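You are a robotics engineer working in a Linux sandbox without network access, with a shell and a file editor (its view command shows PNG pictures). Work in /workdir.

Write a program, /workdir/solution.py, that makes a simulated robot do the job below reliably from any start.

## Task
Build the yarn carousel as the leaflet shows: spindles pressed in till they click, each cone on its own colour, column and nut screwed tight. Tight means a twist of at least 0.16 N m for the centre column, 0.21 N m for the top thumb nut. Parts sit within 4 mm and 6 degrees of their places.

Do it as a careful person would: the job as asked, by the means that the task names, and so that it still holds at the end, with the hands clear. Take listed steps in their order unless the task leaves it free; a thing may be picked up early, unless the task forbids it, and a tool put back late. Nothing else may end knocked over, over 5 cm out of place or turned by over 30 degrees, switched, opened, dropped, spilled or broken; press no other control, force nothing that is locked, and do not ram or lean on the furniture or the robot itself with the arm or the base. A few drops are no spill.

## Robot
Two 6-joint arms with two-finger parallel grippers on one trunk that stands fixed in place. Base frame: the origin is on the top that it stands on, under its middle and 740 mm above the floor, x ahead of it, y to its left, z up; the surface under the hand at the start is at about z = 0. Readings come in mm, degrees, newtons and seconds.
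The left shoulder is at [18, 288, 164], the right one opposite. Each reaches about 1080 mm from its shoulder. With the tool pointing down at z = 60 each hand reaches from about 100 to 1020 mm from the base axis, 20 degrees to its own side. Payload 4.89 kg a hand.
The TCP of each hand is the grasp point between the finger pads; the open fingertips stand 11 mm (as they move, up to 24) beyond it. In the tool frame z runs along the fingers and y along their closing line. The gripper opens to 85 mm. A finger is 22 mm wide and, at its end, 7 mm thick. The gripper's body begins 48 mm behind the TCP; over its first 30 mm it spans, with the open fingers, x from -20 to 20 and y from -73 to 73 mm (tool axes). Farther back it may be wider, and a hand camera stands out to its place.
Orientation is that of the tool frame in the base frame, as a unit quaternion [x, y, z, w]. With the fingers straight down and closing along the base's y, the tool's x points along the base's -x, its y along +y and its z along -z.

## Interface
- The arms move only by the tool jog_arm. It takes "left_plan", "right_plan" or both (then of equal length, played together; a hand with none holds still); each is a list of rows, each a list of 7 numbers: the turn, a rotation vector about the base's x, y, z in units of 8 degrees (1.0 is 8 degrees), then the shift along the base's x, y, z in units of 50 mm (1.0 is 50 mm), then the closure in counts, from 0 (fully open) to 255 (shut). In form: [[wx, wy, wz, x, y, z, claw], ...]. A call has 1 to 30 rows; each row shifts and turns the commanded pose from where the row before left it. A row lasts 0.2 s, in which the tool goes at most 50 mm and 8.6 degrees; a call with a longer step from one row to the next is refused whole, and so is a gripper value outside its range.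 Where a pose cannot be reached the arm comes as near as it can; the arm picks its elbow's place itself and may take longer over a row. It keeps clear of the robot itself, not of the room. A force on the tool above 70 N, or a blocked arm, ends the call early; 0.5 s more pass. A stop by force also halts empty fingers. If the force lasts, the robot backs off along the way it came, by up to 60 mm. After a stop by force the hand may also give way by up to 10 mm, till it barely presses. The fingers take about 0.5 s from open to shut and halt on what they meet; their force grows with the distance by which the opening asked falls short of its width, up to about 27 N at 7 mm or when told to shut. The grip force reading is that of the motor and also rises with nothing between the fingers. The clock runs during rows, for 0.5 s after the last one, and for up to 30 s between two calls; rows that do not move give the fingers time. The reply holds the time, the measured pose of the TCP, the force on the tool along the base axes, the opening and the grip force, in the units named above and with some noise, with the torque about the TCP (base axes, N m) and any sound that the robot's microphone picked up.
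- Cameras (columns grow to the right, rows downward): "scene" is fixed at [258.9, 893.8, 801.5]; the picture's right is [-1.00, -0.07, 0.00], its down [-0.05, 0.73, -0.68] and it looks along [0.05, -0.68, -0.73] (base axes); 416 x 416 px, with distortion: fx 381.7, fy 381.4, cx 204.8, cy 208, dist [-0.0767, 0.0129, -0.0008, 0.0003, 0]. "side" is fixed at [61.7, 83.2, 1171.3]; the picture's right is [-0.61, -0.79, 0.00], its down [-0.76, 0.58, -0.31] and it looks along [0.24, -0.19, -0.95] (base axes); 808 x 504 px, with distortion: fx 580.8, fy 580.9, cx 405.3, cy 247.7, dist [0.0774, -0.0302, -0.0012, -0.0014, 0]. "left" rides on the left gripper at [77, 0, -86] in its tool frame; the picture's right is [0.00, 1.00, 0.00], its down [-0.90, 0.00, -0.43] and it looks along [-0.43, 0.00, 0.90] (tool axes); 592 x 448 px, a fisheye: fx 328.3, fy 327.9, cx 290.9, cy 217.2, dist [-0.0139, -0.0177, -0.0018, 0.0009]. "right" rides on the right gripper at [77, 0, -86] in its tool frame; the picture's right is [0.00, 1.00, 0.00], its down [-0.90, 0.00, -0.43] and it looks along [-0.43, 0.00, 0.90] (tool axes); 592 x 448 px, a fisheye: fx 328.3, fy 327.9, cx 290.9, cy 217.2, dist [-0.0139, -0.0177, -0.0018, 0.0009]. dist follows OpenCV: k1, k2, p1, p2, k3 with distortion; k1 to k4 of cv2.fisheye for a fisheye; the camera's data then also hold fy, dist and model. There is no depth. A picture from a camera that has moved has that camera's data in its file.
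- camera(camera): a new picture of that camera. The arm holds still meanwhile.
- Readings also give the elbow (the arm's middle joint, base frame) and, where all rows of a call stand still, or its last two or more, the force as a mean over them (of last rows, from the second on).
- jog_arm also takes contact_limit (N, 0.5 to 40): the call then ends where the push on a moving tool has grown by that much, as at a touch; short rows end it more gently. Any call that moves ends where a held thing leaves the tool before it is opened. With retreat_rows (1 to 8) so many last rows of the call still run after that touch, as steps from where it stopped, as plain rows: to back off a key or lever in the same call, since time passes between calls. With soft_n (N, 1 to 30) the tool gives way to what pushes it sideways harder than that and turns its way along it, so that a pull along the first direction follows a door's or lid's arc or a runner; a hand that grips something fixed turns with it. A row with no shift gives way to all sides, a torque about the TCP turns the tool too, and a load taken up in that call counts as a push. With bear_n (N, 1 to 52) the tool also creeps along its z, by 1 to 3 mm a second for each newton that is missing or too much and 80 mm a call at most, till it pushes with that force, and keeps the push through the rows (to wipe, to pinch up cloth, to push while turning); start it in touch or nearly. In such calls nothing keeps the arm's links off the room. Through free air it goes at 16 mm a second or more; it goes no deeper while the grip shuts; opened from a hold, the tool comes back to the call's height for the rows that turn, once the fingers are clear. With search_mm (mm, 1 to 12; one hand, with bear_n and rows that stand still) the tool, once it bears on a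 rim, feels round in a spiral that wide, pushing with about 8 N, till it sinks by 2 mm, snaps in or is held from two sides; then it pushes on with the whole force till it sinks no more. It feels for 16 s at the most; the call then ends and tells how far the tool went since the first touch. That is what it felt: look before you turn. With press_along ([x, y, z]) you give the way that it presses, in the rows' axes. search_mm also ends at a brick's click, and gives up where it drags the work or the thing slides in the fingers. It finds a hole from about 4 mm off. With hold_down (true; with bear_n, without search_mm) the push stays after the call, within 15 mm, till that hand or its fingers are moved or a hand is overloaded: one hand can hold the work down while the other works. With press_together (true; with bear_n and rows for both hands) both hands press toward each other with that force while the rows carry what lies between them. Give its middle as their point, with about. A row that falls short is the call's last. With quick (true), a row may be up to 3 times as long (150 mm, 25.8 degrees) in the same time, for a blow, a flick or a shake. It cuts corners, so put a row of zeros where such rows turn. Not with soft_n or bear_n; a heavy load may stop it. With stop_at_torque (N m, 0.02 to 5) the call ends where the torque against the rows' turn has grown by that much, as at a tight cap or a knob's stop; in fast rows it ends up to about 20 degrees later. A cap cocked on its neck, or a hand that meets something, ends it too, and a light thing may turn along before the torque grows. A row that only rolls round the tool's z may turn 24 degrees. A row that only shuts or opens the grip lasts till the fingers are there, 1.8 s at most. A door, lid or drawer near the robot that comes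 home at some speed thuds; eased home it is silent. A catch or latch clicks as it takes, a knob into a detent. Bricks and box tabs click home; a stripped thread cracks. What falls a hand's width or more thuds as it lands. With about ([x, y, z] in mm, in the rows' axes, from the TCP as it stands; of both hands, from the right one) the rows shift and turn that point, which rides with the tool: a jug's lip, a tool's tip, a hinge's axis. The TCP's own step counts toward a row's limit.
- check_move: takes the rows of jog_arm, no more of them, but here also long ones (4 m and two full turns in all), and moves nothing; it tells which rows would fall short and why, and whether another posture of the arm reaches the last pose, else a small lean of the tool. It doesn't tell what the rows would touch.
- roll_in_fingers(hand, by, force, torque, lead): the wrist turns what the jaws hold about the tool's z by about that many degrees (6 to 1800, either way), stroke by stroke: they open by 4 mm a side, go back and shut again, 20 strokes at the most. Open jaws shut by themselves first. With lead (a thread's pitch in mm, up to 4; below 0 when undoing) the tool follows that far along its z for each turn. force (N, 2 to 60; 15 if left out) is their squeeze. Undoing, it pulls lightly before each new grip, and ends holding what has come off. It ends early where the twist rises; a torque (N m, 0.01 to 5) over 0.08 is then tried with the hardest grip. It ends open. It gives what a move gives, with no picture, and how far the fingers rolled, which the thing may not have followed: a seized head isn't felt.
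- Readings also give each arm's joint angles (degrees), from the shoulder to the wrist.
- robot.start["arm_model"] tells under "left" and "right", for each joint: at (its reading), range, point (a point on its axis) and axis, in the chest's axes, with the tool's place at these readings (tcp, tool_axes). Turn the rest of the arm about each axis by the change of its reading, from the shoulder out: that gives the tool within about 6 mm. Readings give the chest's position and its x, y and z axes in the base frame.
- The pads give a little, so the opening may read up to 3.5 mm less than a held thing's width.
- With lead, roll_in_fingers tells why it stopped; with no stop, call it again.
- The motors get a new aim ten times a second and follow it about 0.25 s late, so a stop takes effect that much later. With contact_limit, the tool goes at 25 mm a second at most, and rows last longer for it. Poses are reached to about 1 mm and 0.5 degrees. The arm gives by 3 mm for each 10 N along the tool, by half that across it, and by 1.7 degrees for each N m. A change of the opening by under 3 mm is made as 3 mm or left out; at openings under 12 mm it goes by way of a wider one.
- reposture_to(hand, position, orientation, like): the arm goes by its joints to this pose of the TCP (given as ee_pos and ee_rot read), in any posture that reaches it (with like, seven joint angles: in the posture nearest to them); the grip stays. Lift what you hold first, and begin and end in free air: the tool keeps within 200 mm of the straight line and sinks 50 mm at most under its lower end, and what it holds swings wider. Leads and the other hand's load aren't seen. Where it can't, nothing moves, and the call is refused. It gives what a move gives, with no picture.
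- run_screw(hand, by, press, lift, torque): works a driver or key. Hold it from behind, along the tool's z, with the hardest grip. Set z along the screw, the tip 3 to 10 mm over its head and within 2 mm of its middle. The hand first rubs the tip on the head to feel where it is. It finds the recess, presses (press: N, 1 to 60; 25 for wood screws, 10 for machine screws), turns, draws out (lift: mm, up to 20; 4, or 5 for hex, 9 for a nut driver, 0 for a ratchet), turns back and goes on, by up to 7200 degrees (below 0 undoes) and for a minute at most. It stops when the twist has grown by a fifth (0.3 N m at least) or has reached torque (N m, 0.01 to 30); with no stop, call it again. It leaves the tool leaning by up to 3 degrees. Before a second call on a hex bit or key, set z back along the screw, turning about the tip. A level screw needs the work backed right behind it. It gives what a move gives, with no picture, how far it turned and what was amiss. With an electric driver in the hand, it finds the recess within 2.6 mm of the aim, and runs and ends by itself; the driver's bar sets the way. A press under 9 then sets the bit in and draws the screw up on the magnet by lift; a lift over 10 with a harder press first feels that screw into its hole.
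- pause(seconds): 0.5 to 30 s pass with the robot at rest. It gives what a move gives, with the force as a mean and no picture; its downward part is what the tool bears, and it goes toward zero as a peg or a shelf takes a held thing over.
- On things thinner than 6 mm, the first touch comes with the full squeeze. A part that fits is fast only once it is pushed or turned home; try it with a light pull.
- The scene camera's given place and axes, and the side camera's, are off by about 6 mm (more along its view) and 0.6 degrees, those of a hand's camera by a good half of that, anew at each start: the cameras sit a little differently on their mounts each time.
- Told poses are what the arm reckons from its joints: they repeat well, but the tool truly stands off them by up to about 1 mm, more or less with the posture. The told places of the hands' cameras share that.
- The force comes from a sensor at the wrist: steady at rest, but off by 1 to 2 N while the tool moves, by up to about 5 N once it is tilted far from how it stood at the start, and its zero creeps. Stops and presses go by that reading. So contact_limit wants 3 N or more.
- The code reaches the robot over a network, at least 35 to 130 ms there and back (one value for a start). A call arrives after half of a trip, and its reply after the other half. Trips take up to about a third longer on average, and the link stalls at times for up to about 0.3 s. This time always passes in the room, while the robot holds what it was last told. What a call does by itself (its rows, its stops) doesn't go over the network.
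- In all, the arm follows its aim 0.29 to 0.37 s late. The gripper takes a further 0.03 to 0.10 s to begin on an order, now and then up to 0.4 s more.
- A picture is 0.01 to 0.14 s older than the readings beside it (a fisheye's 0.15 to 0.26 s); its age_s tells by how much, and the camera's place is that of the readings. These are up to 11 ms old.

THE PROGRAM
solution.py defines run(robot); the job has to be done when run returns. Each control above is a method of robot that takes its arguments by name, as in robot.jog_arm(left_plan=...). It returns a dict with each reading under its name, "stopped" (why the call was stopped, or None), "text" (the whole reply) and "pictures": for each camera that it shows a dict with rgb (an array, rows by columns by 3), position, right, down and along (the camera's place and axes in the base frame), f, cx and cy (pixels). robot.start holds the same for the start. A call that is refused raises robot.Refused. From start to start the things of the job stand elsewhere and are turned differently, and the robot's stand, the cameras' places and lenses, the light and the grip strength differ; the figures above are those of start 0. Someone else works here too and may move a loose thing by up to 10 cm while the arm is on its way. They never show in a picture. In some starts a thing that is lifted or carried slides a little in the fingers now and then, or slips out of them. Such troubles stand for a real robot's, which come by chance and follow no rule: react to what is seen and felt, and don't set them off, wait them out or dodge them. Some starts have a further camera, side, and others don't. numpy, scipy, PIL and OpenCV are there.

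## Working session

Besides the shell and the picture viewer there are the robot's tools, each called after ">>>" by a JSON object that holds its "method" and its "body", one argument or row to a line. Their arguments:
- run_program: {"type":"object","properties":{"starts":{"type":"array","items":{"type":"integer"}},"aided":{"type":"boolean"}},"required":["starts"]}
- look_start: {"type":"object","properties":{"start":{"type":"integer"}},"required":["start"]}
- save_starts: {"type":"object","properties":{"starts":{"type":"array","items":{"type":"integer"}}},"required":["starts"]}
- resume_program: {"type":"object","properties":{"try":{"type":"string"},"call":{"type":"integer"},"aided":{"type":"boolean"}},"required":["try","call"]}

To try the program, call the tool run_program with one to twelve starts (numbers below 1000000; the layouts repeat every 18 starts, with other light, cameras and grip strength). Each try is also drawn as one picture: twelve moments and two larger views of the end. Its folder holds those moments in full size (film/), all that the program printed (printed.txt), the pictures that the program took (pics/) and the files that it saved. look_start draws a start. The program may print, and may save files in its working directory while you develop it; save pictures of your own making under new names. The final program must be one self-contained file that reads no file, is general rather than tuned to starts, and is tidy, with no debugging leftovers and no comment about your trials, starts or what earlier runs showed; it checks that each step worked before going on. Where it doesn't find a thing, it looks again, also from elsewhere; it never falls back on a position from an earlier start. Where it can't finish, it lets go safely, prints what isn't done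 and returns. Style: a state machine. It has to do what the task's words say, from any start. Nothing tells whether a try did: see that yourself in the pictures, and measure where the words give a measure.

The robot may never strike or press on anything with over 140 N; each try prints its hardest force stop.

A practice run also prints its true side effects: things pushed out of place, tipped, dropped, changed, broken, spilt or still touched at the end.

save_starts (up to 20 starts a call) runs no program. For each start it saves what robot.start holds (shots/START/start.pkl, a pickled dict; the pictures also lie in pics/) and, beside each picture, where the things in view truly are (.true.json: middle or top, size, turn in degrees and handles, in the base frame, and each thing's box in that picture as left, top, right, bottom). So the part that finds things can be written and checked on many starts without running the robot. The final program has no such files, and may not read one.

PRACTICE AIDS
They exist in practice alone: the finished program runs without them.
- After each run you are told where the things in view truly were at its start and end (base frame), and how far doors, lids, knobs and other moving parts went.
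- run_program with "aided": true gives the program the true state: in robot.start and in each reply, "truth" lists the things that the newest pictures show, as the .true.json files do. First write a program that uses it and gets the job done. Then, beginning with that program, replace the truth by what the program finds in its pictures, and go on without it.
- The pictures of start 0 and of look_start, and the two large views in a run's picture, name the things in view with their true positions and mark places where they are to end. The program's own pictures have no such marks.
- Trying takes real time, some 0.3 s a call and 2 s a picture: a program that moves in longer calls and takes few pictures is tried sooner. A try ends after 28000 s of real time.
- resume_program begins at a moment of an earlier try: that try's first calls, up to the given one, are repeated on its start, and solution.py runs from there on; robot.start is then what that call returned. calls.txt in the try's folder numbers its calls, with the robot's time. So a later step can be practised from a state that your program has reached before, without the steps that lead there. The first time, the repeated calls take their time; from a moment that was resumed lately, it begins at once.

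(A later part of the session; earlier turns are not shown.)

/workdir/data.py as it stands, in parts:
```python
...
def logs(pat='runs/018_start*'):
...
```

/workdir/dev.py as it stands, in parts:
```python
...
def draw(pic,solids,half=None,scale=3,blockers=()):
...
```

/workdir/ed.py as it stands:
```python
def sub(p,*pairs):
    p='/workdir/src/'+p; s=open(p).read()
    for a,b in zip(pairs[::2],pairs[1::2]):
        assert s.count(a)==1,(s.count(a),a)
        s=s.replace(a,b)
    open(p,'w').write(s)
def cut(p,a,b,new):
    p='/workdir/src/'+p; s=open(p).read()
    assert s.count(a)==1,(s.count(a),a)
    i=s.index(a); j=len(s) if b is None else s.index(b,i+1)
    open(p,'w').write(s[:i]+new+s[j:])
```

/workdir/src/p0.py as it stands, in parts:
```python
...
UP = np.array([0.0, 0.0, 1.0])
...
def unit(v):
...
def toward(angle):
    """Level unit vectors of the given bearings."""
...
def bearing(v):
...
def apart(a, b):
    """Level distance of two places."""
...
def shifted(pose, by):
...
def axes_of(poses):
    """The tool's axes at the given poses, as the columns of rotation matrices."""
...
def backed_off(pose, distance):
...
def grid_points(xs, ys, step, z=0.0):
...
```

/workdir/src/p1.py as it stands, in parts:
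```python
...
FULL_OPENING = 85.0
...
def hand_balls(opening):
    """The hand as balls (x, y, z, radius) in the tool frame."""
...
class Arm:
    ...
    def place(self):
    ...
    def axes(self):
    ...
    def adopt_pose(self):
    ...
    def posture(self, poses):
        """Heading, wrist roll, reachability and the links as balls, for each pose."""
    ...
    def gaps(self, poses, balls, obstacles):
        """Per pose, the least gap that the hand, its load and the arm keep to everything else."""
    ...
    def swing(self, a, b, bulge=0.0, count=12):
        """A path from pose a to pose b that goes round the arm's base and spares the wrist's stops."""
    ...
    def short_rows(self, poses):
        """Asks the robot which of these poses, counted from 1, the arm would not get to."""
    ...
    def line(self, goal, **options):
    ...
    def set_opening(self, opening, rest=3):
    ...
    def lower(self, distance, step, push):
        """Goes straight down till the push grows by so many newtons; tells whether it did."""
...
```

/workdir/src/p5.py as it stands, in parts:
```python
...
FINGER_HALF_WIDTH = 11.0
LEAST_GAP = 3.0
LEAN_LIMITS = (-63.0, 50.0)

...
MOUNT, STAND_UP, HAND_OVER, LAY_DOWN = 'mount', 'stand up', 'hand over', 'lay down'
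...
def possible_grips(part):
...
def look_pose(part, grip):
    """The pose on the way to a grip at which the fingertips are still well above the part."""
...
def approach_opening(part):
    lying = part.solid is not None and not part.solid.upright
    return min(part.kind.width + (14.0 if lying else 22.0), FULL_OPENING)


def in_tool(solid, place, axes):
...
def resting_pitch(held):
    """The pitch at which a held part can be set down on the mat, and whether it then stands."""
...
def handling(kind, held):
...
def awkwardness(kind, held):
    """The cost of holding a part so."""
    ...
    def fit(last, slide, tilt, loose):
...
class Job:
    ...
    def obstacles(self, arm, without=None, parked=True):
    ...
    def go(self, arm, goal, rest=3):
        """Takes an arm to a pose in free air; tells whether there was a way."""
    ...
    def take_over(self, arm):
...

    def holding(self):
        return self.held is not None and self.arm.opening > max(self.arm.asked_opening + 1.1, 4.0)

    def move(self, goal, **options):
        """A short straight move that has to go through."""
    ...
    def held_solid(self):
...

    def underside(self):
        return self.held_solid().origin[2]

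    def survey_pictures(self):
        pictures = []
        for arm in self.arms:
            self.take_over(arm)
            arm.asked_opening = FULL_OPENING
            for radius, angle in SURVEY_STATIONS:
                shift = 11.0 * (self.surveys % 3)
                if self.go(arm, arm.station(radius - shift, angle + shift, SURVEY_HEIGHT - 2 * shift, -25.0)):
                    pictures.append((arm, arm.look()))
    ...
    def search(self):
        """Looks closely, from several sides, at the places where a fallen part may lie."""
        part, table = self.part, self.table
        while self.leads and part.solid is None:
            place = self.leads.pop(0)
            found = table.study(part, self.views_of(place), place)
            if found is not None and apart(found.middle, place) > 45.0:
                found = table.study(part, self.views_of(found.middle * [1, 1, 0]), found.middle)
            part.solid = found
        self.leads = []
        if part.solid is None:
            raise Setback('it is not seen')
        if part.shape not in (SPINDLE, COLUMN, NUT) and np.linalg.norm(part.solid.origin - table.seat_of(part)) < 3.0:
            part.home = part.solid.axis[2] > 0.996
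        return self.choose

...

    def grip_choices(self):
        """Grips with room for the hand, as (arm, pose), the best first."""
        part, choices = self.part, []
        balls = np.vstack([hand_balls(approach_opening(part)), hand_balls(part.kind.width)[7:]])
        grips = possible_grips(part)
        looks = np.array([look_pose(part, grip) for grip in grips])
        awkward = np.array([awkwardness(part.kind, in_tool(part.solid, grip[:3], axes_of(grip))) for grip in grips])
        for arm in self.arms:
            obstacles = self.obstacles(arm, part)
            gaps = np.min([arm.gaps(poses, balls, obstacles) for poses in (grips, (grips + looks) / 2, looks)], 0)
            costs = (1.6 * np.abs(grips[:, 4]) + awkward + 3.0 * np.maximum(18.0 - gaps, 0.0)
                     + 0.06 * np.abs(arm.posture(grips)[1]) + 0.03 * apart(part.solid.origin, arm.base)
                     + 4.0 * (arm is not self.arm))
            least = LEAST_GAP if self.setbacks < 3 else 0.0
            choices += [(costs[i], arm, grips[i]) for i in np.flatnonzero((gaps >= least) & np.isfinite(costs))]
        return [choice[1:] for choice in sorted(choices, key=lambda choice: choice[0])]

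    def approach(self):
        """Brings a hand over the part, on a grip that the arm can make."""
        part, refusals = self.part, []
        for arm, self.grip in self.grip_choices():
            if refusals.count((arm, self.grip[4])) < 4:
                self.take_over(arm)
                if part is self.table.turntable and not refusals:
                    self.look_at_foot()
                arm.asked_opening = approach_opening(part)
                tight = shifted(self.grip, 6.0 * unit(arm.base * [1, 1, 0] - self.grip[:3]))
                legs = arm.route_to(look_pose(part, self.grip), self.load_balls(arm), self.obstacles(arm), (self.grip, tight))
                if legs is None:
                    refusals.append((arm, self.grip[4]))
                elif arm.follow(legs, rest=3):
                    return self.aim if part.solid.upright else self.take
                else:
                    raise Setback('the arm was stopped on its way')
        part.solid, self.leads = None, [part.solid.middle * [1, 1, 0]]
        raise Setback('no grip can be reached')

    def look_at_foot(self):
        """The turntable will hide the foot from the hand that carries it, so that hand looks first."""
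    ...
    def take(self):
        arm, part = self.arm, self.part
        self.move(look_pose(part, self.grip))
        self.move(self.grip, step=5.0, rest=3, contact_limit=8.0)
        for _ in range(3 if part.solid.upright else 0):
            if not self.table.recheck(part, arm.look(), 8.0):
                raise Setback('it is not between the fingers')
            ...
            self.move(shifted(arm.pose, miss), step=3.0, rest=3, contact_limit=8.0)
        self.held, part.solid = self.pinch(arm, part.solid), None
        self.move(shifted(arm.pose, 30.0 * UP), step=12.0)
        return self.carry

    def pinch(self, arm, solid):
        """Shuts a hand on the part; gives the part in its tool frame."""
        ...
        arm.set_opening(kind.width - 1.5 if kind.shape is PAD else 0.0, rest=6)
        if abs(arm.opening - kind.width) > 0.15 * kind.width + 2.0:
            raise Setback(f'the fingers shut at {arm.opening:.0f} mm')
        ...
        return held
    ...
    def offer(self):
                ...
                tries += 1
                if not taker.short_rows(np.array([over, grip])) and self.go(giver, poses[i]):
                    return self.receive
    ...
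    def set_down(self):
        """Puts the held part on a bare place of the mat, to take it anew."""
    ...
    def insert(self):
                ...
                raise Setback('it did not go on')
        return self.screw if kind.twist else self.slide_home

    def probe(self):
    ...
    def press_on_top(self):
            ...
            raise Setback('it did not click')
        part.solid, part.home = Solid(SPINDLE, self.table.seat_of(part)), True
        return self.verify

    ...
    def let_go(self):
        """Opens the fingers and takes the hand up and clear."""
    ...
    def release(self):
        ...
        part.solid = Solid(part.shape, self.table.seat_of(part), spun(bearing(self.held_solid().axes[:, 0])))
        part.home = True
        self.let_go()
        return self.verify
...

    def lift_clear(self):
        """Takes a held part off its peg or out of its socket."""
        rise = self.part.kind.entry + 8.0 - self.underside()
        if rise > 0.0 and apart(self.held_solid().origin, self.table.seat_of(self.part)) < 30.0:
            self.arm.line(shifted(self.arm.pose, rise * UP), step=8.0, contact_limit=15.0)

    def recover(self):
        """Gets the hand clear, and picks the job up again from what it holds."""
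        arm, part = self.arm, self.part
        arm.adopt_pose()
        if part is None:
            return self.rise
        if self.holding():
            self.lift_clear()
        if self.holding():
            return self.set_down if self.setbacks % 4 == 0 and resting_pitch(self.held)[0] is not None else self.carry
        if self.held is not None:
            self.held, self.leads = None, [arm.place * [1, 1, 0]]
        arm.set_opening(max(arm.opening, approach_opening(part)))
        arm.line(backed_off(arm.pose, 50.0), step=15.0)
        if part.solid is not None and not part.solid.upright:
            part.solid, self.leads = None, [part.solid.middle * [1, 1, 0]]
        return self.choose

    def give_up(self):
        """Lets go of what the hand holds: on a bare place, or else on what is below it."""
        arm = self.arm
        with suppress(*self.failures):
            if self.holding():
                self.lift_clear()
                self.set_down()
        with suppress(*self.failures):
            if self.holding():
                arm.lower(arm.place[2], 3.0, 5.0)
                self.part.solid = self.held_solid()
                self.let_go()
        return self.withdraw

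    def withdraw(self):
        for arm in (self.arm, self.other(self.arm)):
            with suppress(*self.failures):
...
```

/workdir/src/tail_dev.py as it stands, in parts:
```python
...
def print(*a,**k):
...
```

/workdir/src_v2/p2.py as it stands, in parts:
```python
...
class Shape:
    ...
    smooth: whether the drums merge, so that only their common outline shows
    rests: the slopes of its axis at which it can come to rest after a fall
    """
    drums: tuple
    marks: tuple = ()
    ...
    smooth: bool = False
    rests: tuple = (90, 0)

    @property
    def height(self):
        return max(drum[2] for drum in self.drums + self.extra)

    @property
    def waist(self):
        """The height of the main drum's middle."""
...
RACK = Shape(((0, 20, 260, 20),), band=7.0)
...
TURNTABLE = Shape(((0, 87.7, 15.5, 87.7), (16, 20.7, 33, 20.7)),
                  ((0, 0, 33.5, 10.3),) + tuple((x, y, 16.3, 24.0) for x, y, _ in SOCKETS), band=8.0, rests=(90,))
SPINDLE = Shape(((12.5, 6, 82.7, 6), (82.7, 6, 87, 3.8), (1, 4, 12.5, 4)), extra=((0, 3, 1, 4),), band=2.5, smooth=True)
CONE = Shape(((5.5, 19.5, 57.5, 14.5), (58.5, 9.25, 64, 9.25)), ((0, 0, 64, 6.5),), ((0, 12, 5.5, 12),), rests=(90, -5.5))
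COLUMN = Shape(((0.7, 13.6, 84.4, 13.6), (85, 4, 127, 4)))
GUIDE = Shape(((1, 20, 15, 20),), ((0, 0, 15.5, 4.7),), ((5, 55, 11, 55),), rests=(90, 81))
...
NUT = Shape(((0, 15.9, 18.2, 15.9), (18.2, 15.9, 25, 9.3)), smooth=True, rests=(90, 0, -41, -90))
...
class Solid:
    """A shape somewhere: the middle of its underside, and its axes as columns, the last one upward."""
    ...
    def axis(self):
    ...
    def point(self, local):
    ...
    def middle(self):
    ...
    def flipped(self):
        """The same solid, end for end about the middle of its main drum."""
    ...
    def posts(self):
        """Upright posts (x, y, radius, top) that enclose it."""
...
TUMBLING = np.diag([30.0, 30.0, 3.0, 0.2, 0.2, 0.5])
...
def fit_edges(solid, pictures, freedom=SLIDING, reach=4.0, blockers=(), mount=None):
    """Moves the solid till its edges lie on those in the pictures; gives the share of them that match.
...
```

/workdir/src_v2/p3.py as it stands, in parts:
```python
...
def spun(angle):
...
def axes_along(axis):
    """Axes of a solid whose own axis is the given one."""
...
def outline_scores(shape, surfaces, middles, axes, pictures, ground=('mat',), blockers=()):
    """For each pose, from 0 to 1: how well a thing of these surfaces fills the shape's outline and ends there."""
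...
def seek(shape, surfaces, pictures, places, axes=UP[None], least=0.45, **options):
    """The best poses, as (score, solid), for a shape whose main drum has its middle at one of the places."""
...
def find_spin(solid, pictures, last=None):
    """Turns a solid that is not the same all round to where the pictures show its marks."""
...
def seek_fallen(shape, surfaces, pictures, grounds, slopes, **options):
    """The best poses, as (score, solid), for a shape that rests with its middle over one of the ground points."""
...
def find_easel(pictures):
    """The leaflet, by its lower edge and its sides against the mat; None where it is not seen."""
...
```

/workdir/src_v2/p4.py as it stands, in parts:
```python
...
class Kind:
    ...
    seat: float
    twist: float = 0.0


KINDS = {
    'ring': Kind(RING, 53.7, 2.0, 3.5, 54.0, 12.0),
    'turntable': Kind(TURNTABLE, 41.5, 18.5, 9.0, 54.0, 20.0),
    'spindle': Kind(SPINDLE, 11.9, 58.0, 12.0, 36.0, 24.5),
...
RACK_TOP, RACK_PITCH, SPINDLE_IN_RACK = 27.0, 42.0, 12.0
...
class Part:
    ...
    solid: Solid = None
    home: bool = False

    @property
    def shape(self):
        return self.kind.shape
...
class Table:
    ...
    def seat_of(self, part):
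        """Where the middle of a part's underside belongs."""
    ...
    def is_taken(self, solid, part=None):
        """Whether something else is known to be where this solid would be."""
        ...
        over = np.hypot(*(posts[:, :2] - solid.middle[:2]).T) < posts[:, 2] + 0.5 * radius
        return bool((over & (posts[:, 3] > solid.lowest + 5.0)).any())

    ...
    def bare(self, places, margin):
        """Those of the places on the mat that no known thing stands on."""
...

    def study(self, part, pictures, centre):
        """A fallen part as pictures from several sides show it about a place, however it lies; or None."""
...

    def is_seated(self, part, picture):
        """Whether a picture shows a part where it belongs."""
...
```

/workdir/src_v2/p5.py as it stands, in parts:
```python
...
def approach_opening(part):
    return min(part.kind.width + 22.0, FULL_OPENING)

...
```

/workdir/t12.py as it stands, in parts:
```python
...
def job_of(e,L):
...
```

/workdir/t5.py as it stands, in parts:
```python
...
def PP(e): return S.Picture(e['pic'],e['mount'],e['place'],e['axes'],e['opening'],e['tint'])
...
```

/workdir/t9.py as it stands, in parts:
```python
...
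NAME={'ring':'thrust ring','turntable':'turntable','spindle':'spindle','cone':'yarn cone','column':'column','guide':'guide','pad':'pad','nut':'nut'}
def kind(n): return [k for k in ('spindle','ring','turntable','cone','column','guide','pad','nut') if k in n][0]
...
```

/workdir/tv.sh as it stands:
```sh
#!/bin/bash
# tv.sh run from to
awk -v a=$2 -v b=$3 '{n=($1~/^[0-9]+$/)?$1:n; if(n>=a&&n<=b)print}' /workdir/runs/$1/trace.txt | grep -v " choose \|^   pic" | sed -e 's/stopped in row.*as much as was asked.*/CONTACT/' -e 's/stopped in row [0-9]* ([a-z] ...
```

View /workdir/v/a.png

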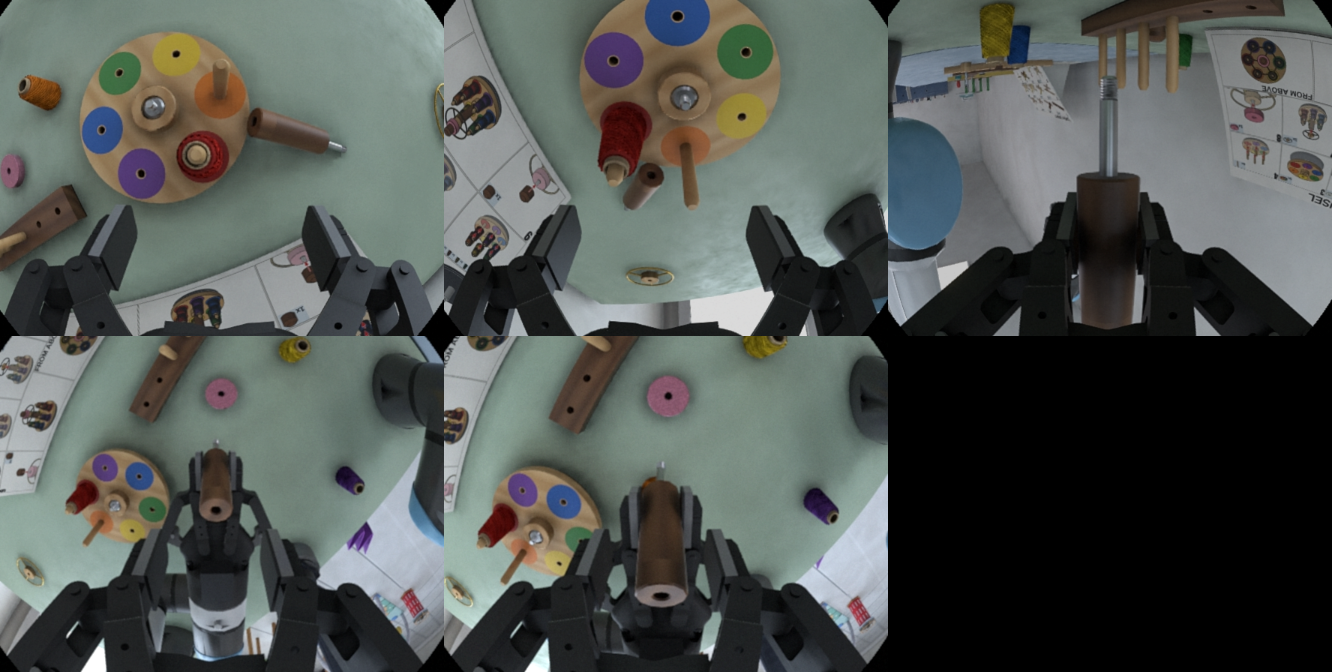

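```bash
cd /workdir && cat > t15.py <<'E'
from t12 import *
from t9 import NAME,kind
import functools,sys,time
from multiprocessing import Pool
@functools.lru_cache(4)
def LL(d): k=int(d.split('start')[-1]); return logs(d)[k]
def episodes(d):
    L=LL(d); out=[];cur=[]
    for i,e in enumerate(L):
        if e['tag']=='search':
            if cur and (len(cur)>=5 or L[cur[-1]]['part']!=e['part']): out.append(cur);cur=[]
            cur.append(i)
        elif cur: out.append(cur);cur=[]
    return out+([cur] if cur else [])
@functools.lru_cache(4)
def stock(d):
    L=LL(d); pics=[PP(e) for e in L if e['tag']=='first_survey']; T=S.Table([]); T.easel=S.find_easel(pics)
    r=S.seek(S.RACK,('wood',),pics,S.grid_points(*S.TABLE,8.,13.),S.toward(np.arange(0,180,3.)))
    return T.easel,S.Solid(S.RACK,r[0][1].origin-8*S.UP,r[0][1].axes)
def job_at(d,i):
    L=LL(d); J=job_of(L[i],L); J.table.easel,J.table.rack=stock(d); J.part=[p for p in J.table.parts if p.name==L[i]['part']][0]; return J
def centre(es): return np.median([e['place']+e['axes'][:,2]*e['place'][2]/-e['axes'][2,2] for e in es],0)
def one(a):
    d,ep=a; L=LL(d); J=job_at(d,ep[0]); p=J.part; es=[L[i] for i in ep]; c=centre(es); t0=time.process_time()
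    f=J.table.study(p,[PP(e) for e in es],c)
    ts=[t for e in es for t in tr(e,NAME[kind(p.name)]) if S.apart(t['centre'],c)<190 and all(S.apart(t['centre'],q.solid.origin)>6 for q in J.table.parts if q.solid is not None and q.shape is p.shape and q is not p)]
    t=min(ts,key=lambda t:S.apart(t['centre'],c)) if ts else None
    s='None' if f is None else f"{f.point([0,0,p.shape.height/2])} tilt {np.degrees(np.arccos(np.clip(f.axis[2],-1,1))):.0f} b {S.bearing(f.axis):.0f}"
    return f"{d[-11:]} {ep[0]} {p.name[:14]:14} {s} | {None if t is None else (t['centre'],t['tilt'])} {getattr(J.table,'dbg','')} {time.process_time()-t0:.0f}s"
if __name__=='__main__':
    jobs=[]
    for d in sorted(sum([glob.glob('runs/'+a+'*') for a in sys.argv[1:]],[])):
        last=None
        for ep in episodes(d):
            e=LL(d)[ep[0]]; key=(e['part'],*np.round(centre([LL(d)[i] for i in ep])[:2]/25))
            if key!=last and len(ep)>=3: jobs.append((d,ep))
            last=key
    with Pool(os.cpu_count()) as P:
        for r in P.imap(one,jobs): print(r,flush=True)
E
nproc; free -g | head -2; python3 - <<'E'
from t15 import *
for d,ax,o in(('runs/022_start44',[.207,-.978,0],[532.8,-16.5,5.5]),('runs/022_start46',[-.905,-.416,-.087],[235,122.9,54.4])):
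    eps=episodes(d); ep=[e for e in eps if LL(d)[e[0]]['part']==('spindle on red' if '44' in d else 'red cone')][2]
    J=job_at(d,ep[0]); p=J.part; p.solid=S.Solid(p.shape,np.array(o),S.axes_along(S.unit(np.array(ax))))
    print(J.table.easel,(p.solid.point([[0,0,0],[0,0,87]])-J.table.easel.front)@S.toward(J.table.easel.yaw))
    G=S.possible_grips(p); balls=np.vstack([S.hand_balls(S.approach_opening(p)),S.hand_balls(p.kind.width)[7:]])
    for a in J.arms:
        g=a.gaps(G,balls,J.obstacles(a,p)); i=np.argsort(-g)[:2]; print(a.side,g[i],G[i])
    cv2.imwrite('v/a%s.png'%d[-2:],np.hstack([draw(PP(LL(d)[i]),[p.solid],half=110,scale=2) for i in ep[1:4]]))
cv2.imwrite('v/a.png',np.vstack([cv2.imread('v/a44.png'),cv2.imread('v/a46.png')]))
E
```

```text
2
               total        used        free      shared  buff/cache   available
Mem:               3           0           3           0           0           3
Easel(front=array([545., 122.,   0.]), yaw=np.float64(4.0)) [-21.8  -9.8]
left [-2.8 -2.8] [[535.8 -30.9  26.8 -78.   15. ]
 [535.8 -30.9  26.8 102.  -15. ]]
right [-2.8 -2.8] [[535.8 -30.9  26.8 -78.   15. ]
 [535.8 -30.9  26.8 102.  -15. ]]
Easel(front=array([518.,  93.,   0.]), yaw=np.float64(4.0)) [-280.2 -361.3]
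left [-1.2 -1.3] [[ 186.9  100.8   64.1 -155.3  -30. ]
 [ 188.4  101.5   64.2   24.7   22.5]]
right [-1.3 -1.3] [[ 188.4  101.5   64.2   24.7   22.5]
 [ 188.4  101.5   64.2 -155.3  -22.5]]
```

View /workdir/v/a.png

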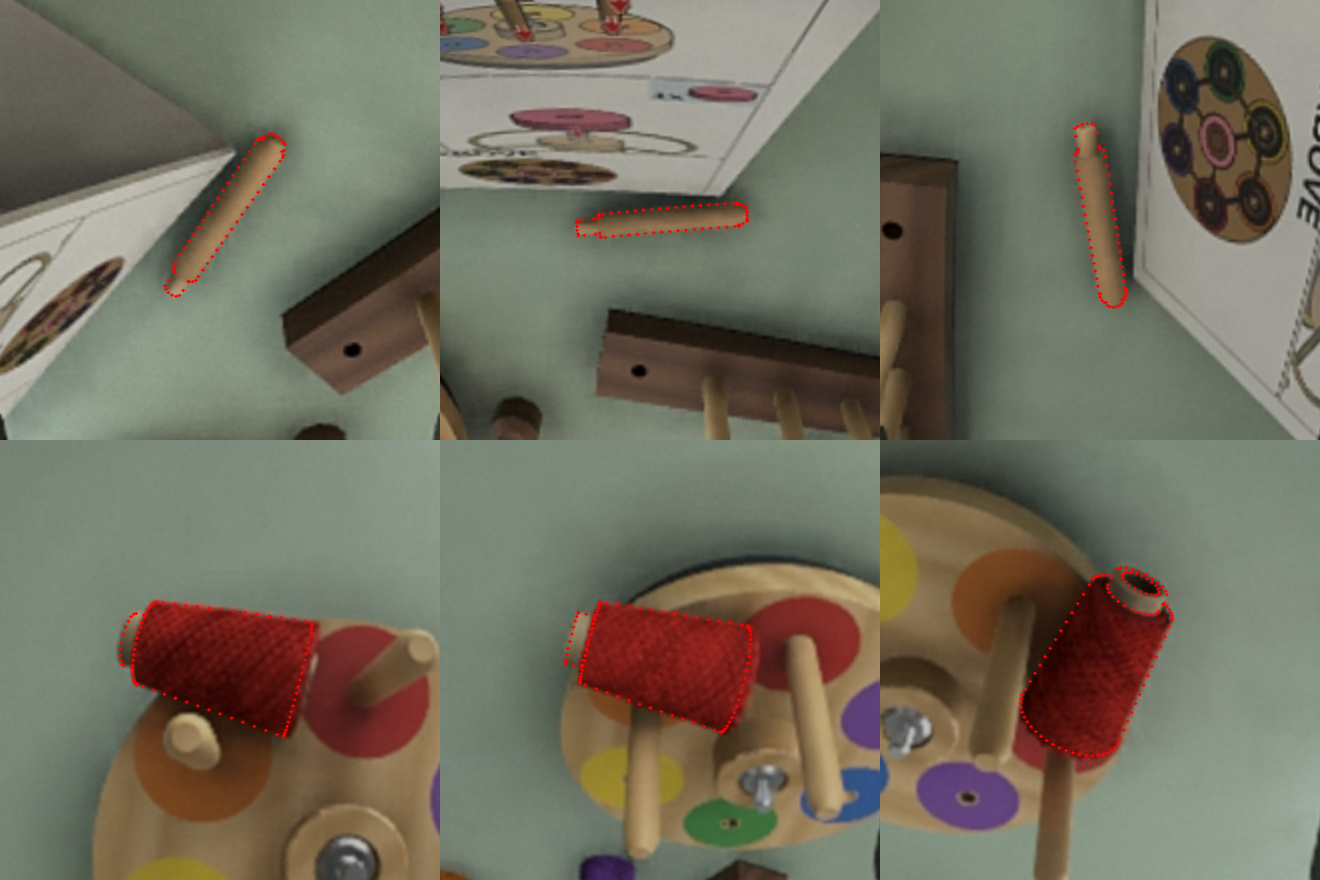

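```bash
cd /workdir && cat > e5.py <<'E'
from ed import *
sub('p2.py','''    rests: the slopes of its axis at which it can come to rest after a fall
''','''    rests: the slopes of its axis at which it can come to rest after a fall
    leans: further slopes, for when it comes to lean on something
''','''    rests: tuple = (90, 0)
''','''    rests: tuple = (90, 0)
    leans: tuple = (68,)
''','''band=8.0, rests=(90,))''','''band=8.0,
                  rests=(90,), leans=(78,))''',
'''extra=((0, 3, 1, 4),), band=2.5, smooth=True)''','''extra=((0, 3, 1, 4),),
                band=2.5, smooth=True, leans=(20, 42, 66))''',
'''((0, 12, 5.5, 12),), rests=(90, -5.5))''','''((0, 12, 5.5, 12),),
             rests=(90, -5.5), leans=(-30, 25, 65))''',
'''(85, 4, 127, 4)))''','''(85, 4, 127, 4)), leans=(-20, 20, 45))''',
'''    @property
    def lowest(self):''','''    @property
    def plumb(self):
        return self.axis[2] > 0.993

    @property
    def lowest(self):''')
sub('p4.py','''        return bool((over & (posts[:, 3] > solid.lowest + 5.0)).any())''','''        return bool((over & (posts[:, 3] > (solid.lowest + 5.0 if solid.plumb else solid.middle[2] + 2.0))).any())''')
cut('p4.py','    def study(self','    def is_seated(','''    def best_fit(self, part, pictures, guesses, blockers):
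        """The guess that fits the pictures best once it is shifted and turned to, as (merit, solid)."""
        fits = [(0.0, None)]
        for guess in guesses:
            find_spin(guess, pictures)
            share = fit_edges(guess, pictures, TUMBLING, 5.0, blockers)
            filled = outline_scores(guess.shape, part.surfaces, guess.middle[None], guess.axis[None], pictures, None, blockers)
            fits.append((share + filled[0], guess))
        return max(fits, key=lambda fit: fit[0])

    def study(self, part, pictures, centre):
        """A fallen part as pictures from several sides show it about a place, however it lies; or None."""
        shape, blockers = part.shape, self.blockers(part, centre)
        about = grid_points(centre[0] + [-130.0, 130.0], centre[1] + [-130.0, 130.0], 0.9 * shape.band)
        raised = about[np.hypot(*(about - self.foot.origin)[:, :2].T) < 88.0] + (36.0 if self.turntable.home else 12.0) * UP
        if self.rack is not None:
            local = (about + self.rack.origin[2] * UP - self.rack.origin) @ self.rack.axes
            on_rack = (np.hypot(*local[:, :2].T) < 22.0) & (np.abs(local[:, 2] - RACK.waist) < RACK.waist)
            raised = np.vstack([raised, about[on_rack] + (RACK_TOP - 3.0) * UP])

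        def guesses(*searches):
            found = [item for grounds, slopes, ground in searches for item in seek_fallen(
                shape, part.surfaces, pictures, grounds, slopes, ground=ground, blockers=blockers)]
            solids = [solid for _, solid in sorted(found, key=lambda item: -item[0]) if not self.is_taken(solid)][:8]
            return solids + [solid.flipped() for solid in solids if not solid.upright and solid.axis[2] > -0.95]

        likely = guesses((self.bare(about, -4.0), shape.rests, ('mat',)), (raised, shape.rests, None))
        likely += [Solid(shape, self.seat_of(part) + rise * UP) for rise in (0.0, 5.0)]
        merit, best = self.best_fit(part, pictures, likely, blockers)
        self.dbg = f'{merit:.2f}'
        if merit < 1.5:
            leaning = self.best_fit(part, pictures, guesses((self.bare(about, -14.0), shape.leans, None)), blockers)
            self.dbg += f' lean {leaning[0]:.2f}'
            merit, best = max((merit, best), leaning, key=lambda fit: fit[0])
        if merit > 1.1 and best.plumb and abs(best.origin[2]) < 3.5:
            best = Solid(shape, best.origin * [1, 1, 0], spun(bearing(best.axes[:, 0])))
            fit_edges(best, pictures, blockers=blockers)
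        return best if merit > 1.1 else None

''')
E
python3 e5.py; time python3 t15.py 022 021_start28 021_start27 2>&1 | cut -c1-170
```

```text
Still running in the background as job /tmp/bash_jobs.1000/65eba0667903 (pid 4586).
```

```bash
cd /workdir && cat /tmp/bash_jobs.1000/65eba0667903/stdout; ps aux | grep t15 | head -5; free -m | head -2; ./tv.sh 022_start42 286 312 200 | grep -A8 screw
```

```text
021_start27 46 spindle on gre [321.2  66.   42.1] tilt 90 b 80 | ([323.0, 66.0, 42.0], 90) 1.65 51s
021_start27 66 spindle on gre [322.4  65.   42.1] tilt 89 b 80 | ([323.0, 66.0, 42.0], 90) 1.63 42s
021_start27 71 spindle on gre [322.8  66.2  42.1] tilt 90 b -100 | ([323.0, 66.0, 42.0], 90) 1.47 lean 0.81 103s
021_start27 91 spindle on gre None | ([323.0, 66.0, 42.0], 90) 1.06 lean 1.00 36s
021_start27 96 spindle on gre [322.5  65.4  42.1] tilt 90 b 80 | ([323.0, 66.0, 42.0], 90) 1.64 61s
021_start27 116 spindle on gre None | ([323.0, 66.0, 42.0], 90) 0.95 lean 0.92 36s
021_start27 121 spindle on gre [321.8  66.7  42.2] tilt 90 b -100 | ([323.0, 66.0, 42.0], 90) 1.43 lean 0.89 45s
021_start27 126 spindle on gre [322.6  65.4  41.9] tilt 90 b 80 | ([323.0, 66.0, 42.0], 90) 1.68 60s
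021_start27 146 spindle on gre [322.3  65.2  42.5] tilt 90 b 80 | ([323.0, 66.0, 42.0], 90) 1.60 41s
021_start27 151 spindle on gre [322.7  66.2  41.7] tilt 90 b -100 | ([323.0, 66.0, 42.0], 90) 1.48 lean 0.81 104s
021_start27 171 spindle on gre [323.8  76.9  42.1] tilt 90 b 81 | ([323.0, 66.0, 42.0], 90) 1.19 lean 0.88 35s
021_start27 176 spindle on gre [322.7  66.6  41.8] tilt 90 b -100 | ([323.0, 66.0, 42.0], 90) 1.56 63s
021_start27 196 spindle on gre [330.6 107.5  77.8] tilt 2 b 62 | None 1.12 lean 1.07 32s
021_start27 201 spindle on gre [322.4  65.4  42.2] tilt 90 b 80 | ([323.0, 66.0, 42.0], 90) 1.63 60s
021_start27 221 spindle on gre [322.3  65.3  42.1] tilt 90 b 80 | ([323.0, 66.0, 42.0], 90) 1.64 41s
021_start27 226 spindle on gre [322.6  65.4  42.1] tilt 90 b 80 | ([323.0, 66.0, 42.0], 90) 1.65 58s
021_start27 246 spindle on gre [325.6  87.7  42.2] tilt 90 b -100 | ([323.0, 66.0, 42.0], 90) 1.14 lean 0.93 33s
021_start27 251 spindle on gre [322.6  65.3  42. ] tilt 90 b 80 | ([323.0, 66.0, 42.0], 90) 1.67 60s
021_start27 271 spindle on gre [333.2  79.4  42.7] tilt 90 b 78 | ([323.0, 66.0, 42.0], 90) 1.12 lean 0.91 37s
021_start27 276 spindle on gre [322.4  65.2  42.3] tilt 90 b 80 | ([323.0, 66.0, 42.0], 90) 1.59 41s
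021_start27 281 spindle on gre [322.7  65.4  41.9] tilt 90 b 80 | ([323.0, 66.0, 42.0], 90) 1.66 59s
021_start27 301 spindle on gre [322.3  65.   41.8] tilt 89 b 80 | ([323.0, 66.0, 42.0], 90) 1.64 44s
021_start27 306 spindle on gre [322.9  66.3  42.2] tilt 90 b -100 | ([323.0, 66.0, 42.0], 90) 1.46 lean 0.82 104s
021_start27 326 spindle on gre None | ([323.0, 66.0, 42.0], 90) 1.08 lean 0.85 36s
021_start27 331 spindle on gre [322.2  65.3  41.9] tilt 90 b 80 | ([323.0, 66.0, 42.0], 90) 1.60 45s
021_start27 336 spindle on gre [322.8  66.6  42.2] tilt 90 b -100 | ([323.0, 66.0, 42.0], 90) 1.55 63s
021_start28 87 centre column  [424.4 395.1  13.7] tilt 90 b 101 | ([425.0, 395.0, 14.0], 90) 1.86 2s
021_start28 92 centre column  [424.5 394.7  13.7] tilt 90 b 101 | ([425.0, 395.0, 14.0], 90) 1.87 2s
021_start28 120 thumb nut      [ 411.4 -347.    12.5] tilt 0 b 0 | None 1.85 1s
022_start39 31 thrust ring    [267.2 431.9   3.5] tilt 0 b 0 | ([267.0, 432.0, 4.0], 0) 1.70 1s
022_start39 41 thrust ring    [359.  439.7   3.5] tilt 0 b 0 | ([358.0, 439.0, 4.0], 0) 1.89 1s
022_start39 57 spindle on red [289.2 -43.7  43.5] tilt 0 b 0 | ([290.0, -43.0, 44.0], 0) 1.88 26s
022_start39 74 red cone       [228.6 -41.   66.9] tilt 0 b 46 | ([230.0, -40.0, 68.0], 0) 1.81 2s
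022_start40 36 spindle on red [353.1  45.   43.5] tilt 0 b 0 | ([353.0, 44.0, 44.0], 0) 1.94 23s
022_start40 54 red cone       [350.2 118.3  32. ] tilt 0 b 0 | ([350.0, 118.0, 32.0], 0) 1.81 2s
022_start40 69 yarn guide     [296.9 590.9   7.5] tilt 0 b 0 | ([297.0, 590.0, 8.0], 0) 1.89 0s
022_start41 25 turntable      [199.6 222.4  16.5] tilt 0 b 0 | ([200.0, 222.0, 17.0], 0) 1.88 1s
022_start41 37 spindle on red [429.6 -80.1  62.5] tilt 0 b 165 | ([429.0, -79.0, 56.0], 0) 1.54 24s
022_start41 62 spindle on ora [336.3  54.1   5.9] tilt 90 b -35 | ([335.0, 55.0, 6.0], 90) 1.83 42s
022_start41 67 spindle on ora [334.8  55.6   6.2] tilt 90 b -35 | ([335.0, 55.0, 6.0], 90) 1.82 13s
agent     4819  0.0  0.0   4320  2640 ?        S    19:31   0:00 grep t15
               total        used        free      shared  buff/cache   available
Mem:            3984        2261        1725          13         232        1722
```

```bash
cd /workdir && cat > e6.py <<'E'
from ed import *
sub('p4.py','''    home: bool = False

''','''    home: bool = False
    fastened: bool = False

''')
sub('p5.py','LEAST_GAP = 3.0\n','LEAST_GAP = -4.0\n',
'''    lying = part.solid is not None and not part.solid.upright
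    return min(part.kind.width + (14.0 if lying else 22.0), FULL_OPENING)''','''    return min(part.kind.width + 22.0, FULL_OPENING)''',
'''    def holding(self):
        return self.held is not None and self.arm.opening > max(self.arm.asked_opening + 1.1, 4.0)
''','''    def gripping(self):
        return self.arm.opening > max(self.arm.asked_opening + 1.1, 4.0)

    def holding(self):
        return self.held is not None and self.gripping() and self.part.kind.fits(self.arm.opening)
''',
'''        if abs(arm.opening - kind.width) > 0.15 * kind.width + 2.0:''','''        if not kind.fits(arm.opening):''',
'''        if part.shape not in (SPINDLE, COLUMN, NUT) and np.linalg.norm(part.solid.origin - table.seat_of(part)) < 3.0:
            part.home = part.solid.axis[2] > 0.996
''','''        if part.solid.plumb and np.linalg.norm(part.solid.origin - table.seat_of(part)) < 3.0:
            part.home = part.fastened or part.shape not in (SPINDLE, COLUMN, NUT)
''',
'''        self.held, part.solid = self.pinch(arm, part.solid), None
        self.move(shifted(arm.pose, 30.0 * UP), step=12.0)
        return self.carry
''','''        self.held, part.solid, part.fastened = self.pinch(arm, part.solid), None, False
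        if self.on_its_peg() and handling(part.kind, self.held) is MOUNT:
            return self.finishing()
        self.move(shifted(arm.pose, 30.0 * UP), step=5.0, contact_limit=12.0)
        return self.carry
''',
'''    def underside(self):
        return self.held_solid().origin[2]
''','''    def underside(self):
        return self.held_solid().origin[2]

    def on_its_peg(self):
        part = self.part
        return apart(self.held_solid().origin, self.table.seat_of(part)) < 5.0 and self.underside() < part.kind.entry - 2.0

    def finishing(self):
        """The state that takes the part home, once it is on its peg or in its socket."""
        return self.screw if self.part.kind.twist else self.press if self.part.shape is SPINDLE else self.slide_home
''',
'''        return self.screw if kind.twist else self.slide_home
''','''        return self.finishing()
''',
'''        part.home = True
        self.let_go()''','''        part.home = part.fastened = True
        self.let_go()''',
'''        part.solid, part.home = Solid(SPINDLE, self.table.seat_of(part)), True
''','''        part.solid, part.home, part.fastened = Solid(SPINDLE, self.table.seat_of(part)), True, True
''',
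'''                if not taker.short_rows(np.array([over, grip])) and self.go(giver, poses[i]):''',
'''                if not taker.short_rows(np.vstack([taker.swing(taker.pose, over), grip])) and self.go(giver, poses[i]):''')
sub('p4.py','''    twist: float = 0.0

''','''    twist: float = 0.0

    def fits(self, opening):
        return abs(opening - self.width) < 0.15 * self.width + 2.0

''')
cut('p5.py','    def grip_choices(self):','                tight = shifted','''    def grip_choices(self):
        """Grips with room for the hand, as (arm, pose, opening), the best first."""
        part, choices = self.part, []
        grips = possible_grips(part)
        looks = np.array([look_pose(part, grip) for grip in grips])
        awkward = np.array([awkwardness(part.kind, in_tool(part.solid, grip[:3], axes_of(grip))) for grip in grips])
        for arm, (opening, narrow) in itertools.product(self.arms, ((approach_opening(part), 0.0), (part.kind.width + 10.0, 40.0))):
            balls, obstacles = np.vstack([hand_balls(opening), hand_balls(part.kind.width)[7:]]), self.obstacles(arm, part)
            gaps = np.min([arm.gaps(poses, balls, obstacles) for poses in (grips, (grips + looks) / 2, looks)], 0)
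            costs = (awkward + narrow + 1.6 * np.abs(grips[:, 4]) + 0.06 * np.abs(arm.posture(grips)[1])
                     + 3.0 * np.maximum(18.0 - gaps, 0.0) + 60.0 * np.maximum(3.0 - gaps, 0.0)
                     + 0.03 * apart(part.solid.origin, arm.base) + 4.0 * (arm is not self.arm))
            choices += [(costs[i], arm, grips[i], opening) for i in np.flatnonzero((gaps >= LEAST_GAP) & np.isfinite(costs))]
        return [choice[1:] for choice in sorted(choices, key=lambda choice: choice[0])]

    def approach(self):
        """Brings a hand over the part, on a grip that the arm can make."""
        part, refusals = self.part, []
        for arm, self.grip, opening in self.grip_choices():
            if refusals.count((arm, self.grip[4])) < 4:
                self.take_over(arm)
                if part is self.table.turntable and not refusals:
                    self.look_at_foot()
                arm.asked_opening = opening
''')
cut('p5.py','    def lift_clear(self):','    def withdraw(self):','''    def lift_clear(self):
        """Takes a held part off its peg or out of its socket; tells whether it came free."""
        rise = self.part.kind.entry + 8.0 - self.underside()
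        near = apart(self.held_solid().origin, self.table.seat_of(self.part)) < 30.0
        return not near or rise < 0.0 or self.arm.line(shifted(self.arm.pose, rise * UP), step=5.0, contact_limit=10.0)

    def put_down_here(self):
        """Lowers what is between the fingers onto what is below it, and lets go."""
        arm = self.arm
        arm.lower(arm.place[2] - 20.0, 3.0, 4.0)
        self.part.solid = self.held_solid()
        self.let_go()

    def recover(self):
        """Gets the hand clear, and picks the job up again from what it holds."""
        arm, part = self.arm, self.part
        arm.adopt_pose()
        if part is None:
            return self.rise
        if self.holding() and self.lift_clear() and self.holding():
            return self.set_down if self.setbacks % 4 == 0 and resting_pitch(self.held)[0] is not None else self.carry
        if self.holding() and part.kind.twist and self.on_its_peg():
            return self.screw
        lost = self.held is not None
        if lost and self.gripping():
            self.put_down_here()
        else:
            arm.set_opening(min(max(arm.opening + 8.0 * self.gripping(), part.kind.width + 10.0), FULL_OPENING))
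            arm.line(backed_off(arm.pose, 50.0), step=15.0)
        if lost or part.solid is not None and not part.solid.plumb:
            self.leads = [(arm.place if part.solid is None else part.solid.middle) * [1, 1, 0]]
            self.held = part.solid = None
        return self.choose

    def give_up(self):
        """Lets go of what the hand holds: on a bare place, or else where it is."""
        with suppress(*self.failures):
            if self.holding() and self.lift_clear():
                self.set_down()
        with suppress(*self.failures):
            if self.held is not None and self.gripping():
                self.put_down_here()
        return self.withdraw

''')
E
python3 e6.py; ./mk.sh; grep -h -A7 " screw " runs/022_start42/trace.txt | cut -c1-230; sleep 420; tail -n +42 /tmp/bash_jobs.1000/65eba0667903/stdout
```

```text
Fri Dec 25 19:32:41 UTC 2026
278 screw centre column left [246.4  44.8 150.9 -48.7  -0. ]
      279 left 549.8 [247.9, 44.6, 148.1] F [4.5, -0.6, -2.5] op 27.6 [4.0] stopped in row 6 (left hand): the force on the tool changed by as much as was asked; the commanded pose now lies on the row's line, as far along as th
      280 left 613.5 [247.3, 45.8, 144.2] F [1.1, 0.0, 0.1] op 41.6 [1440, 20, 0.3, 1.25] fingers rolled: 1050.0 / strokes: 7
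      281 left 659.2 [247.5, 45.4, 142.9] F [0.4, 0.2, 0.5] op 41.6 [1440, 20, 0.3, 1.25] fingers rolled: 380.0 / strokes: 5 / stopped: the twist at the wrist rose to the torque asked for
      282 left 671.7 [247.5, 45.2, 143.1] F [0.9, 0.3, 0.0] op 41.6 [1440, 20, 0.3, 1.25] fingers rolled: 0.0 / strokes: 2 / stopped: the twist at the wrist rose to the torque asked for
282 release centre column left [247.5  45.2 143.1 -63.8   0. ]
284 verify centre column left [247.5  45.2 227.  -63.8   0. ]
   pic 63
--
373 screw thumb nut right [246.8  45.  205.7  55.6   0.1]
      374 right 835.8 [246.9, 44.9, 205.7] F [0.6, -0.6, 1.3] op 31.6 [4.0] stopped in row 5 (right hand): the force on the tool changed by as much as was asked; the commanded pose now lies on the row's line, as far along as t
      375 right 902.3 [247.4, 45.6, 201.2] F [0.2, -0.4, 0.4] op 47.2 [1440, 20, 0.32, 1.25] fingers rolled: 1050.0 / strokes: 7
      376 right 966.2 [247.4, 45.5, 198.3] F [0.0, -0.3, 0.5] op 47.2 [1440, 20, 0.32, 1.25] fingers rolled: 910.0 / strokes: 6
      377 right 1012.5 [247.3, 45.5, 197.2] F [0.2, -0.5, 0.6] op 47.2 [1440, 20, 0.32, 1.25] fingers rolled: 225.0 / strokes: 5 / stopped: the twist at the wrist rose to the torque asked for
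      378 right 1025.0 [247.3, 45.4, 197.4] F [0.0, -0.1, 0.4] op 46.4 [1440, 20, 0.32, 1.25] fingers rolled: 5.0 / strokes: 2 / stopped: the twist at the wrist rose to the torque asked for
378 release thumb nut right [ 247.3   45.4  197.4 -242.8   -0.5]
380 verify thumb nut right [ 247.3   45.4  242.  -242.8   -0.5]
022_start41 99 yarn guide     [293.   32.1  20.4] tilt 22 b 40 | ([293.0, 32.0, 21.0], 21) 1.33 lean 1.93 2s
022_start41 135 thumb nut      [ 312.7 -150.6   12.5] tilt 0 b 0 | None 1.85 8s
022_start42 29 spindle on red [374.8 -14.6   5.8] tilt 90 b -19 | ([375.0, -15.0, 6.0], 90) 1.91 36s
022_start42 34 spindle on red [374.6 -14.4   5.8] tilt 90 b -19 | ([375.0, -15.0, 6.0], 90) 1.89 38s
022_start42 51 red cone       [ 344.9 -117.4   32. ] tilt 0 b 0 | ([345.0, -116.0, 32.0], 0) 1.72 3s
022_start43 20 thrust ring    [487.3 144.2   3.5] tilt 0 b 0 | ([487.0, 145.0, 4.0], 0) 1.84 2s
022_start43 42 spindle on red [330.5 -53.   43.5] tilt 0 b 0 | ([330.0, -52.0, 44.0], 0) 1.90 46s
022_start43 55 spindle on ora [ 415.4 -136.7   65.2] tilt 0 b -26 | ([416.0, -138.0, 56.0], 0) 1.49 lean 1.05 77s
022_start43 87 red cone       [ 165.9 -115.6   32. ] tilt 0 b 0 | ([167.0, -117.0, 32.0], 0) 1.76 1s
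022_start43 107 yarn guide     [459.6 519.6   7.5] tilt 0 b 0 | ([459.0, 520.0, 8.0], 0) 1.90 0s
022_start43 122 thumb nut      [ 460.5 -111.8   12.5] tilt 0 b 0 | None 1.90 4s
022_start43 127 thumb nut      [ 460.9 -112.    12.5] tilt 0 b 0 | None 1.90 5s
022_start43 132 thumb nut      [ 460.6 -111.8   12.5] tilt 0 b 0 | None 1.86 5s
022_start44 35 spindle on red [542.2 -60.8   5.6] tilt 90 b -78 | ([542.0, -61.0, 6.0], 90) 1.80 40s
022_start44 40 spindle on red [541.8 -59.3   5.5] tilt 90 b -78 | ([542.0, -61.0, 6.0], 90) 1.81 23s
022_start44 50 spindle on red [541.9 -59.2   5.3] tilt 90 b -78 | ([542.0, -61.0, 6.0], 90) 1.81 24s
022_start44 55 spindle on red [541.8 -59.    5.4] tilt 90 b -78 | ([542.0, -61.0, 6.0], 90) 1.79 24s
022_start44 60 spindle on red [541.8 -59.2   5.4] tilt 90 b -78 | ([542.0, -61.0, 6.0], 90) 1.81 24s
022_start44 65 spindle on red [541.8 -59.1   5.3] tilt 90 b -78 | ([542.0, -61.0, 6.0], 90) 1.81 24s
022_start44 74 spindle on ora [400.6  39.7  43.5] tilt 0 b 0 | ([401.0, 38.0, 44.0], 0) 1.85 36s
022_start45 34 spindle on red [ 399.3 -107.8   64.6] tilt 1 b -16 | ([400.0, -107.0, 56.0], 0) 1.48 lean 1.12 85s
022_start45 60 spindle on ora [ 475.1 -118.6    6. ] tilt 90 b -64 | ([476.0, -119.0, 6.0], 90) 1.82 39s
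022_start45 65 spindle on ora [ 475.1 -119.     6.3] tilt 90 b -64 | ([476.0, -119.0, 6.0], 90) 1.82 25s
022_start45 79 red cone       [419.1  77.7  66.9] tilt 0 b 38 | ([420.0, 77.0, 68.0], 0) 1.78 2s
022_start45 86 centre column  [445.8 180.2  26.3] tilt 111 b 54 | ([447.0, 180.0, 26.0], 111) 1.45 lean 1.89 24s
022_start45 91 centre column  [445.7 180.2  26.2] tilt 111 b 54 | ([447.0, 180.0, 26.0], 111) 1.24 lean 1.87 15s
022_start45 106 centre column  [ 125.2 -106.8   13.2] tilt 90 b -151 | ([125.0, -107.0, 14.0], 90) 1.71 2s
022_start45 113 centre column  [ 122.6 -110.6   14.1] tilt 90 b 142 | ([123.0, -110.0, 14.0], 90) 1.82 1s
022_start45 132 thumb nut      [ 493.6 -296.8   12.5] tilt 0 b 0 | None 1.86 5s
022_start46 33 spindle on red [382.4 -25.2  43.5] tilt 0 b 0 | ([383.0, -25.0, 44.0], 0) 1.89 39s
022_start46 44 spindle on ora [ 416.  -101.1   65. ] tilt 0 b -153 | ([418.0, -101.0, 56.0], 0) 1.48 lean 1.16 75s
022_start46 49 spindle on ora [413.7 -97.4  67.7] tilt 3 b 130 | ([418.0, -101.0, 56.0], 0) 1.17 lean 1.06 73s
022_start46 80 red cone       [205.9 109.6  51.5] tilt 95 b -155 | ([205.0, 109.0, 52.0], 95) 1.75 2s
022_start46 85 red cone       [206.  109.6  51.6] tilt 95 b -155 | ([205.0, 109.0, 52.0], 95) 1.76 2s
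022_start46 129 centre column  None | ([215.0, -33.0, 124.0], 0) 0.80 lean 0.89 8s
022_start46 148 centre column  [215.2 -32.8 123.7] tilt 1 b -33 | ([215.0, -33.0, 124.0], 0) 1.66 8s
022_start46 153 centre column  [215.2 -32.8 123.2] tilt 0 b -43 | ([215.0, -33.0, 124.0], 0) 1.70 11s
```

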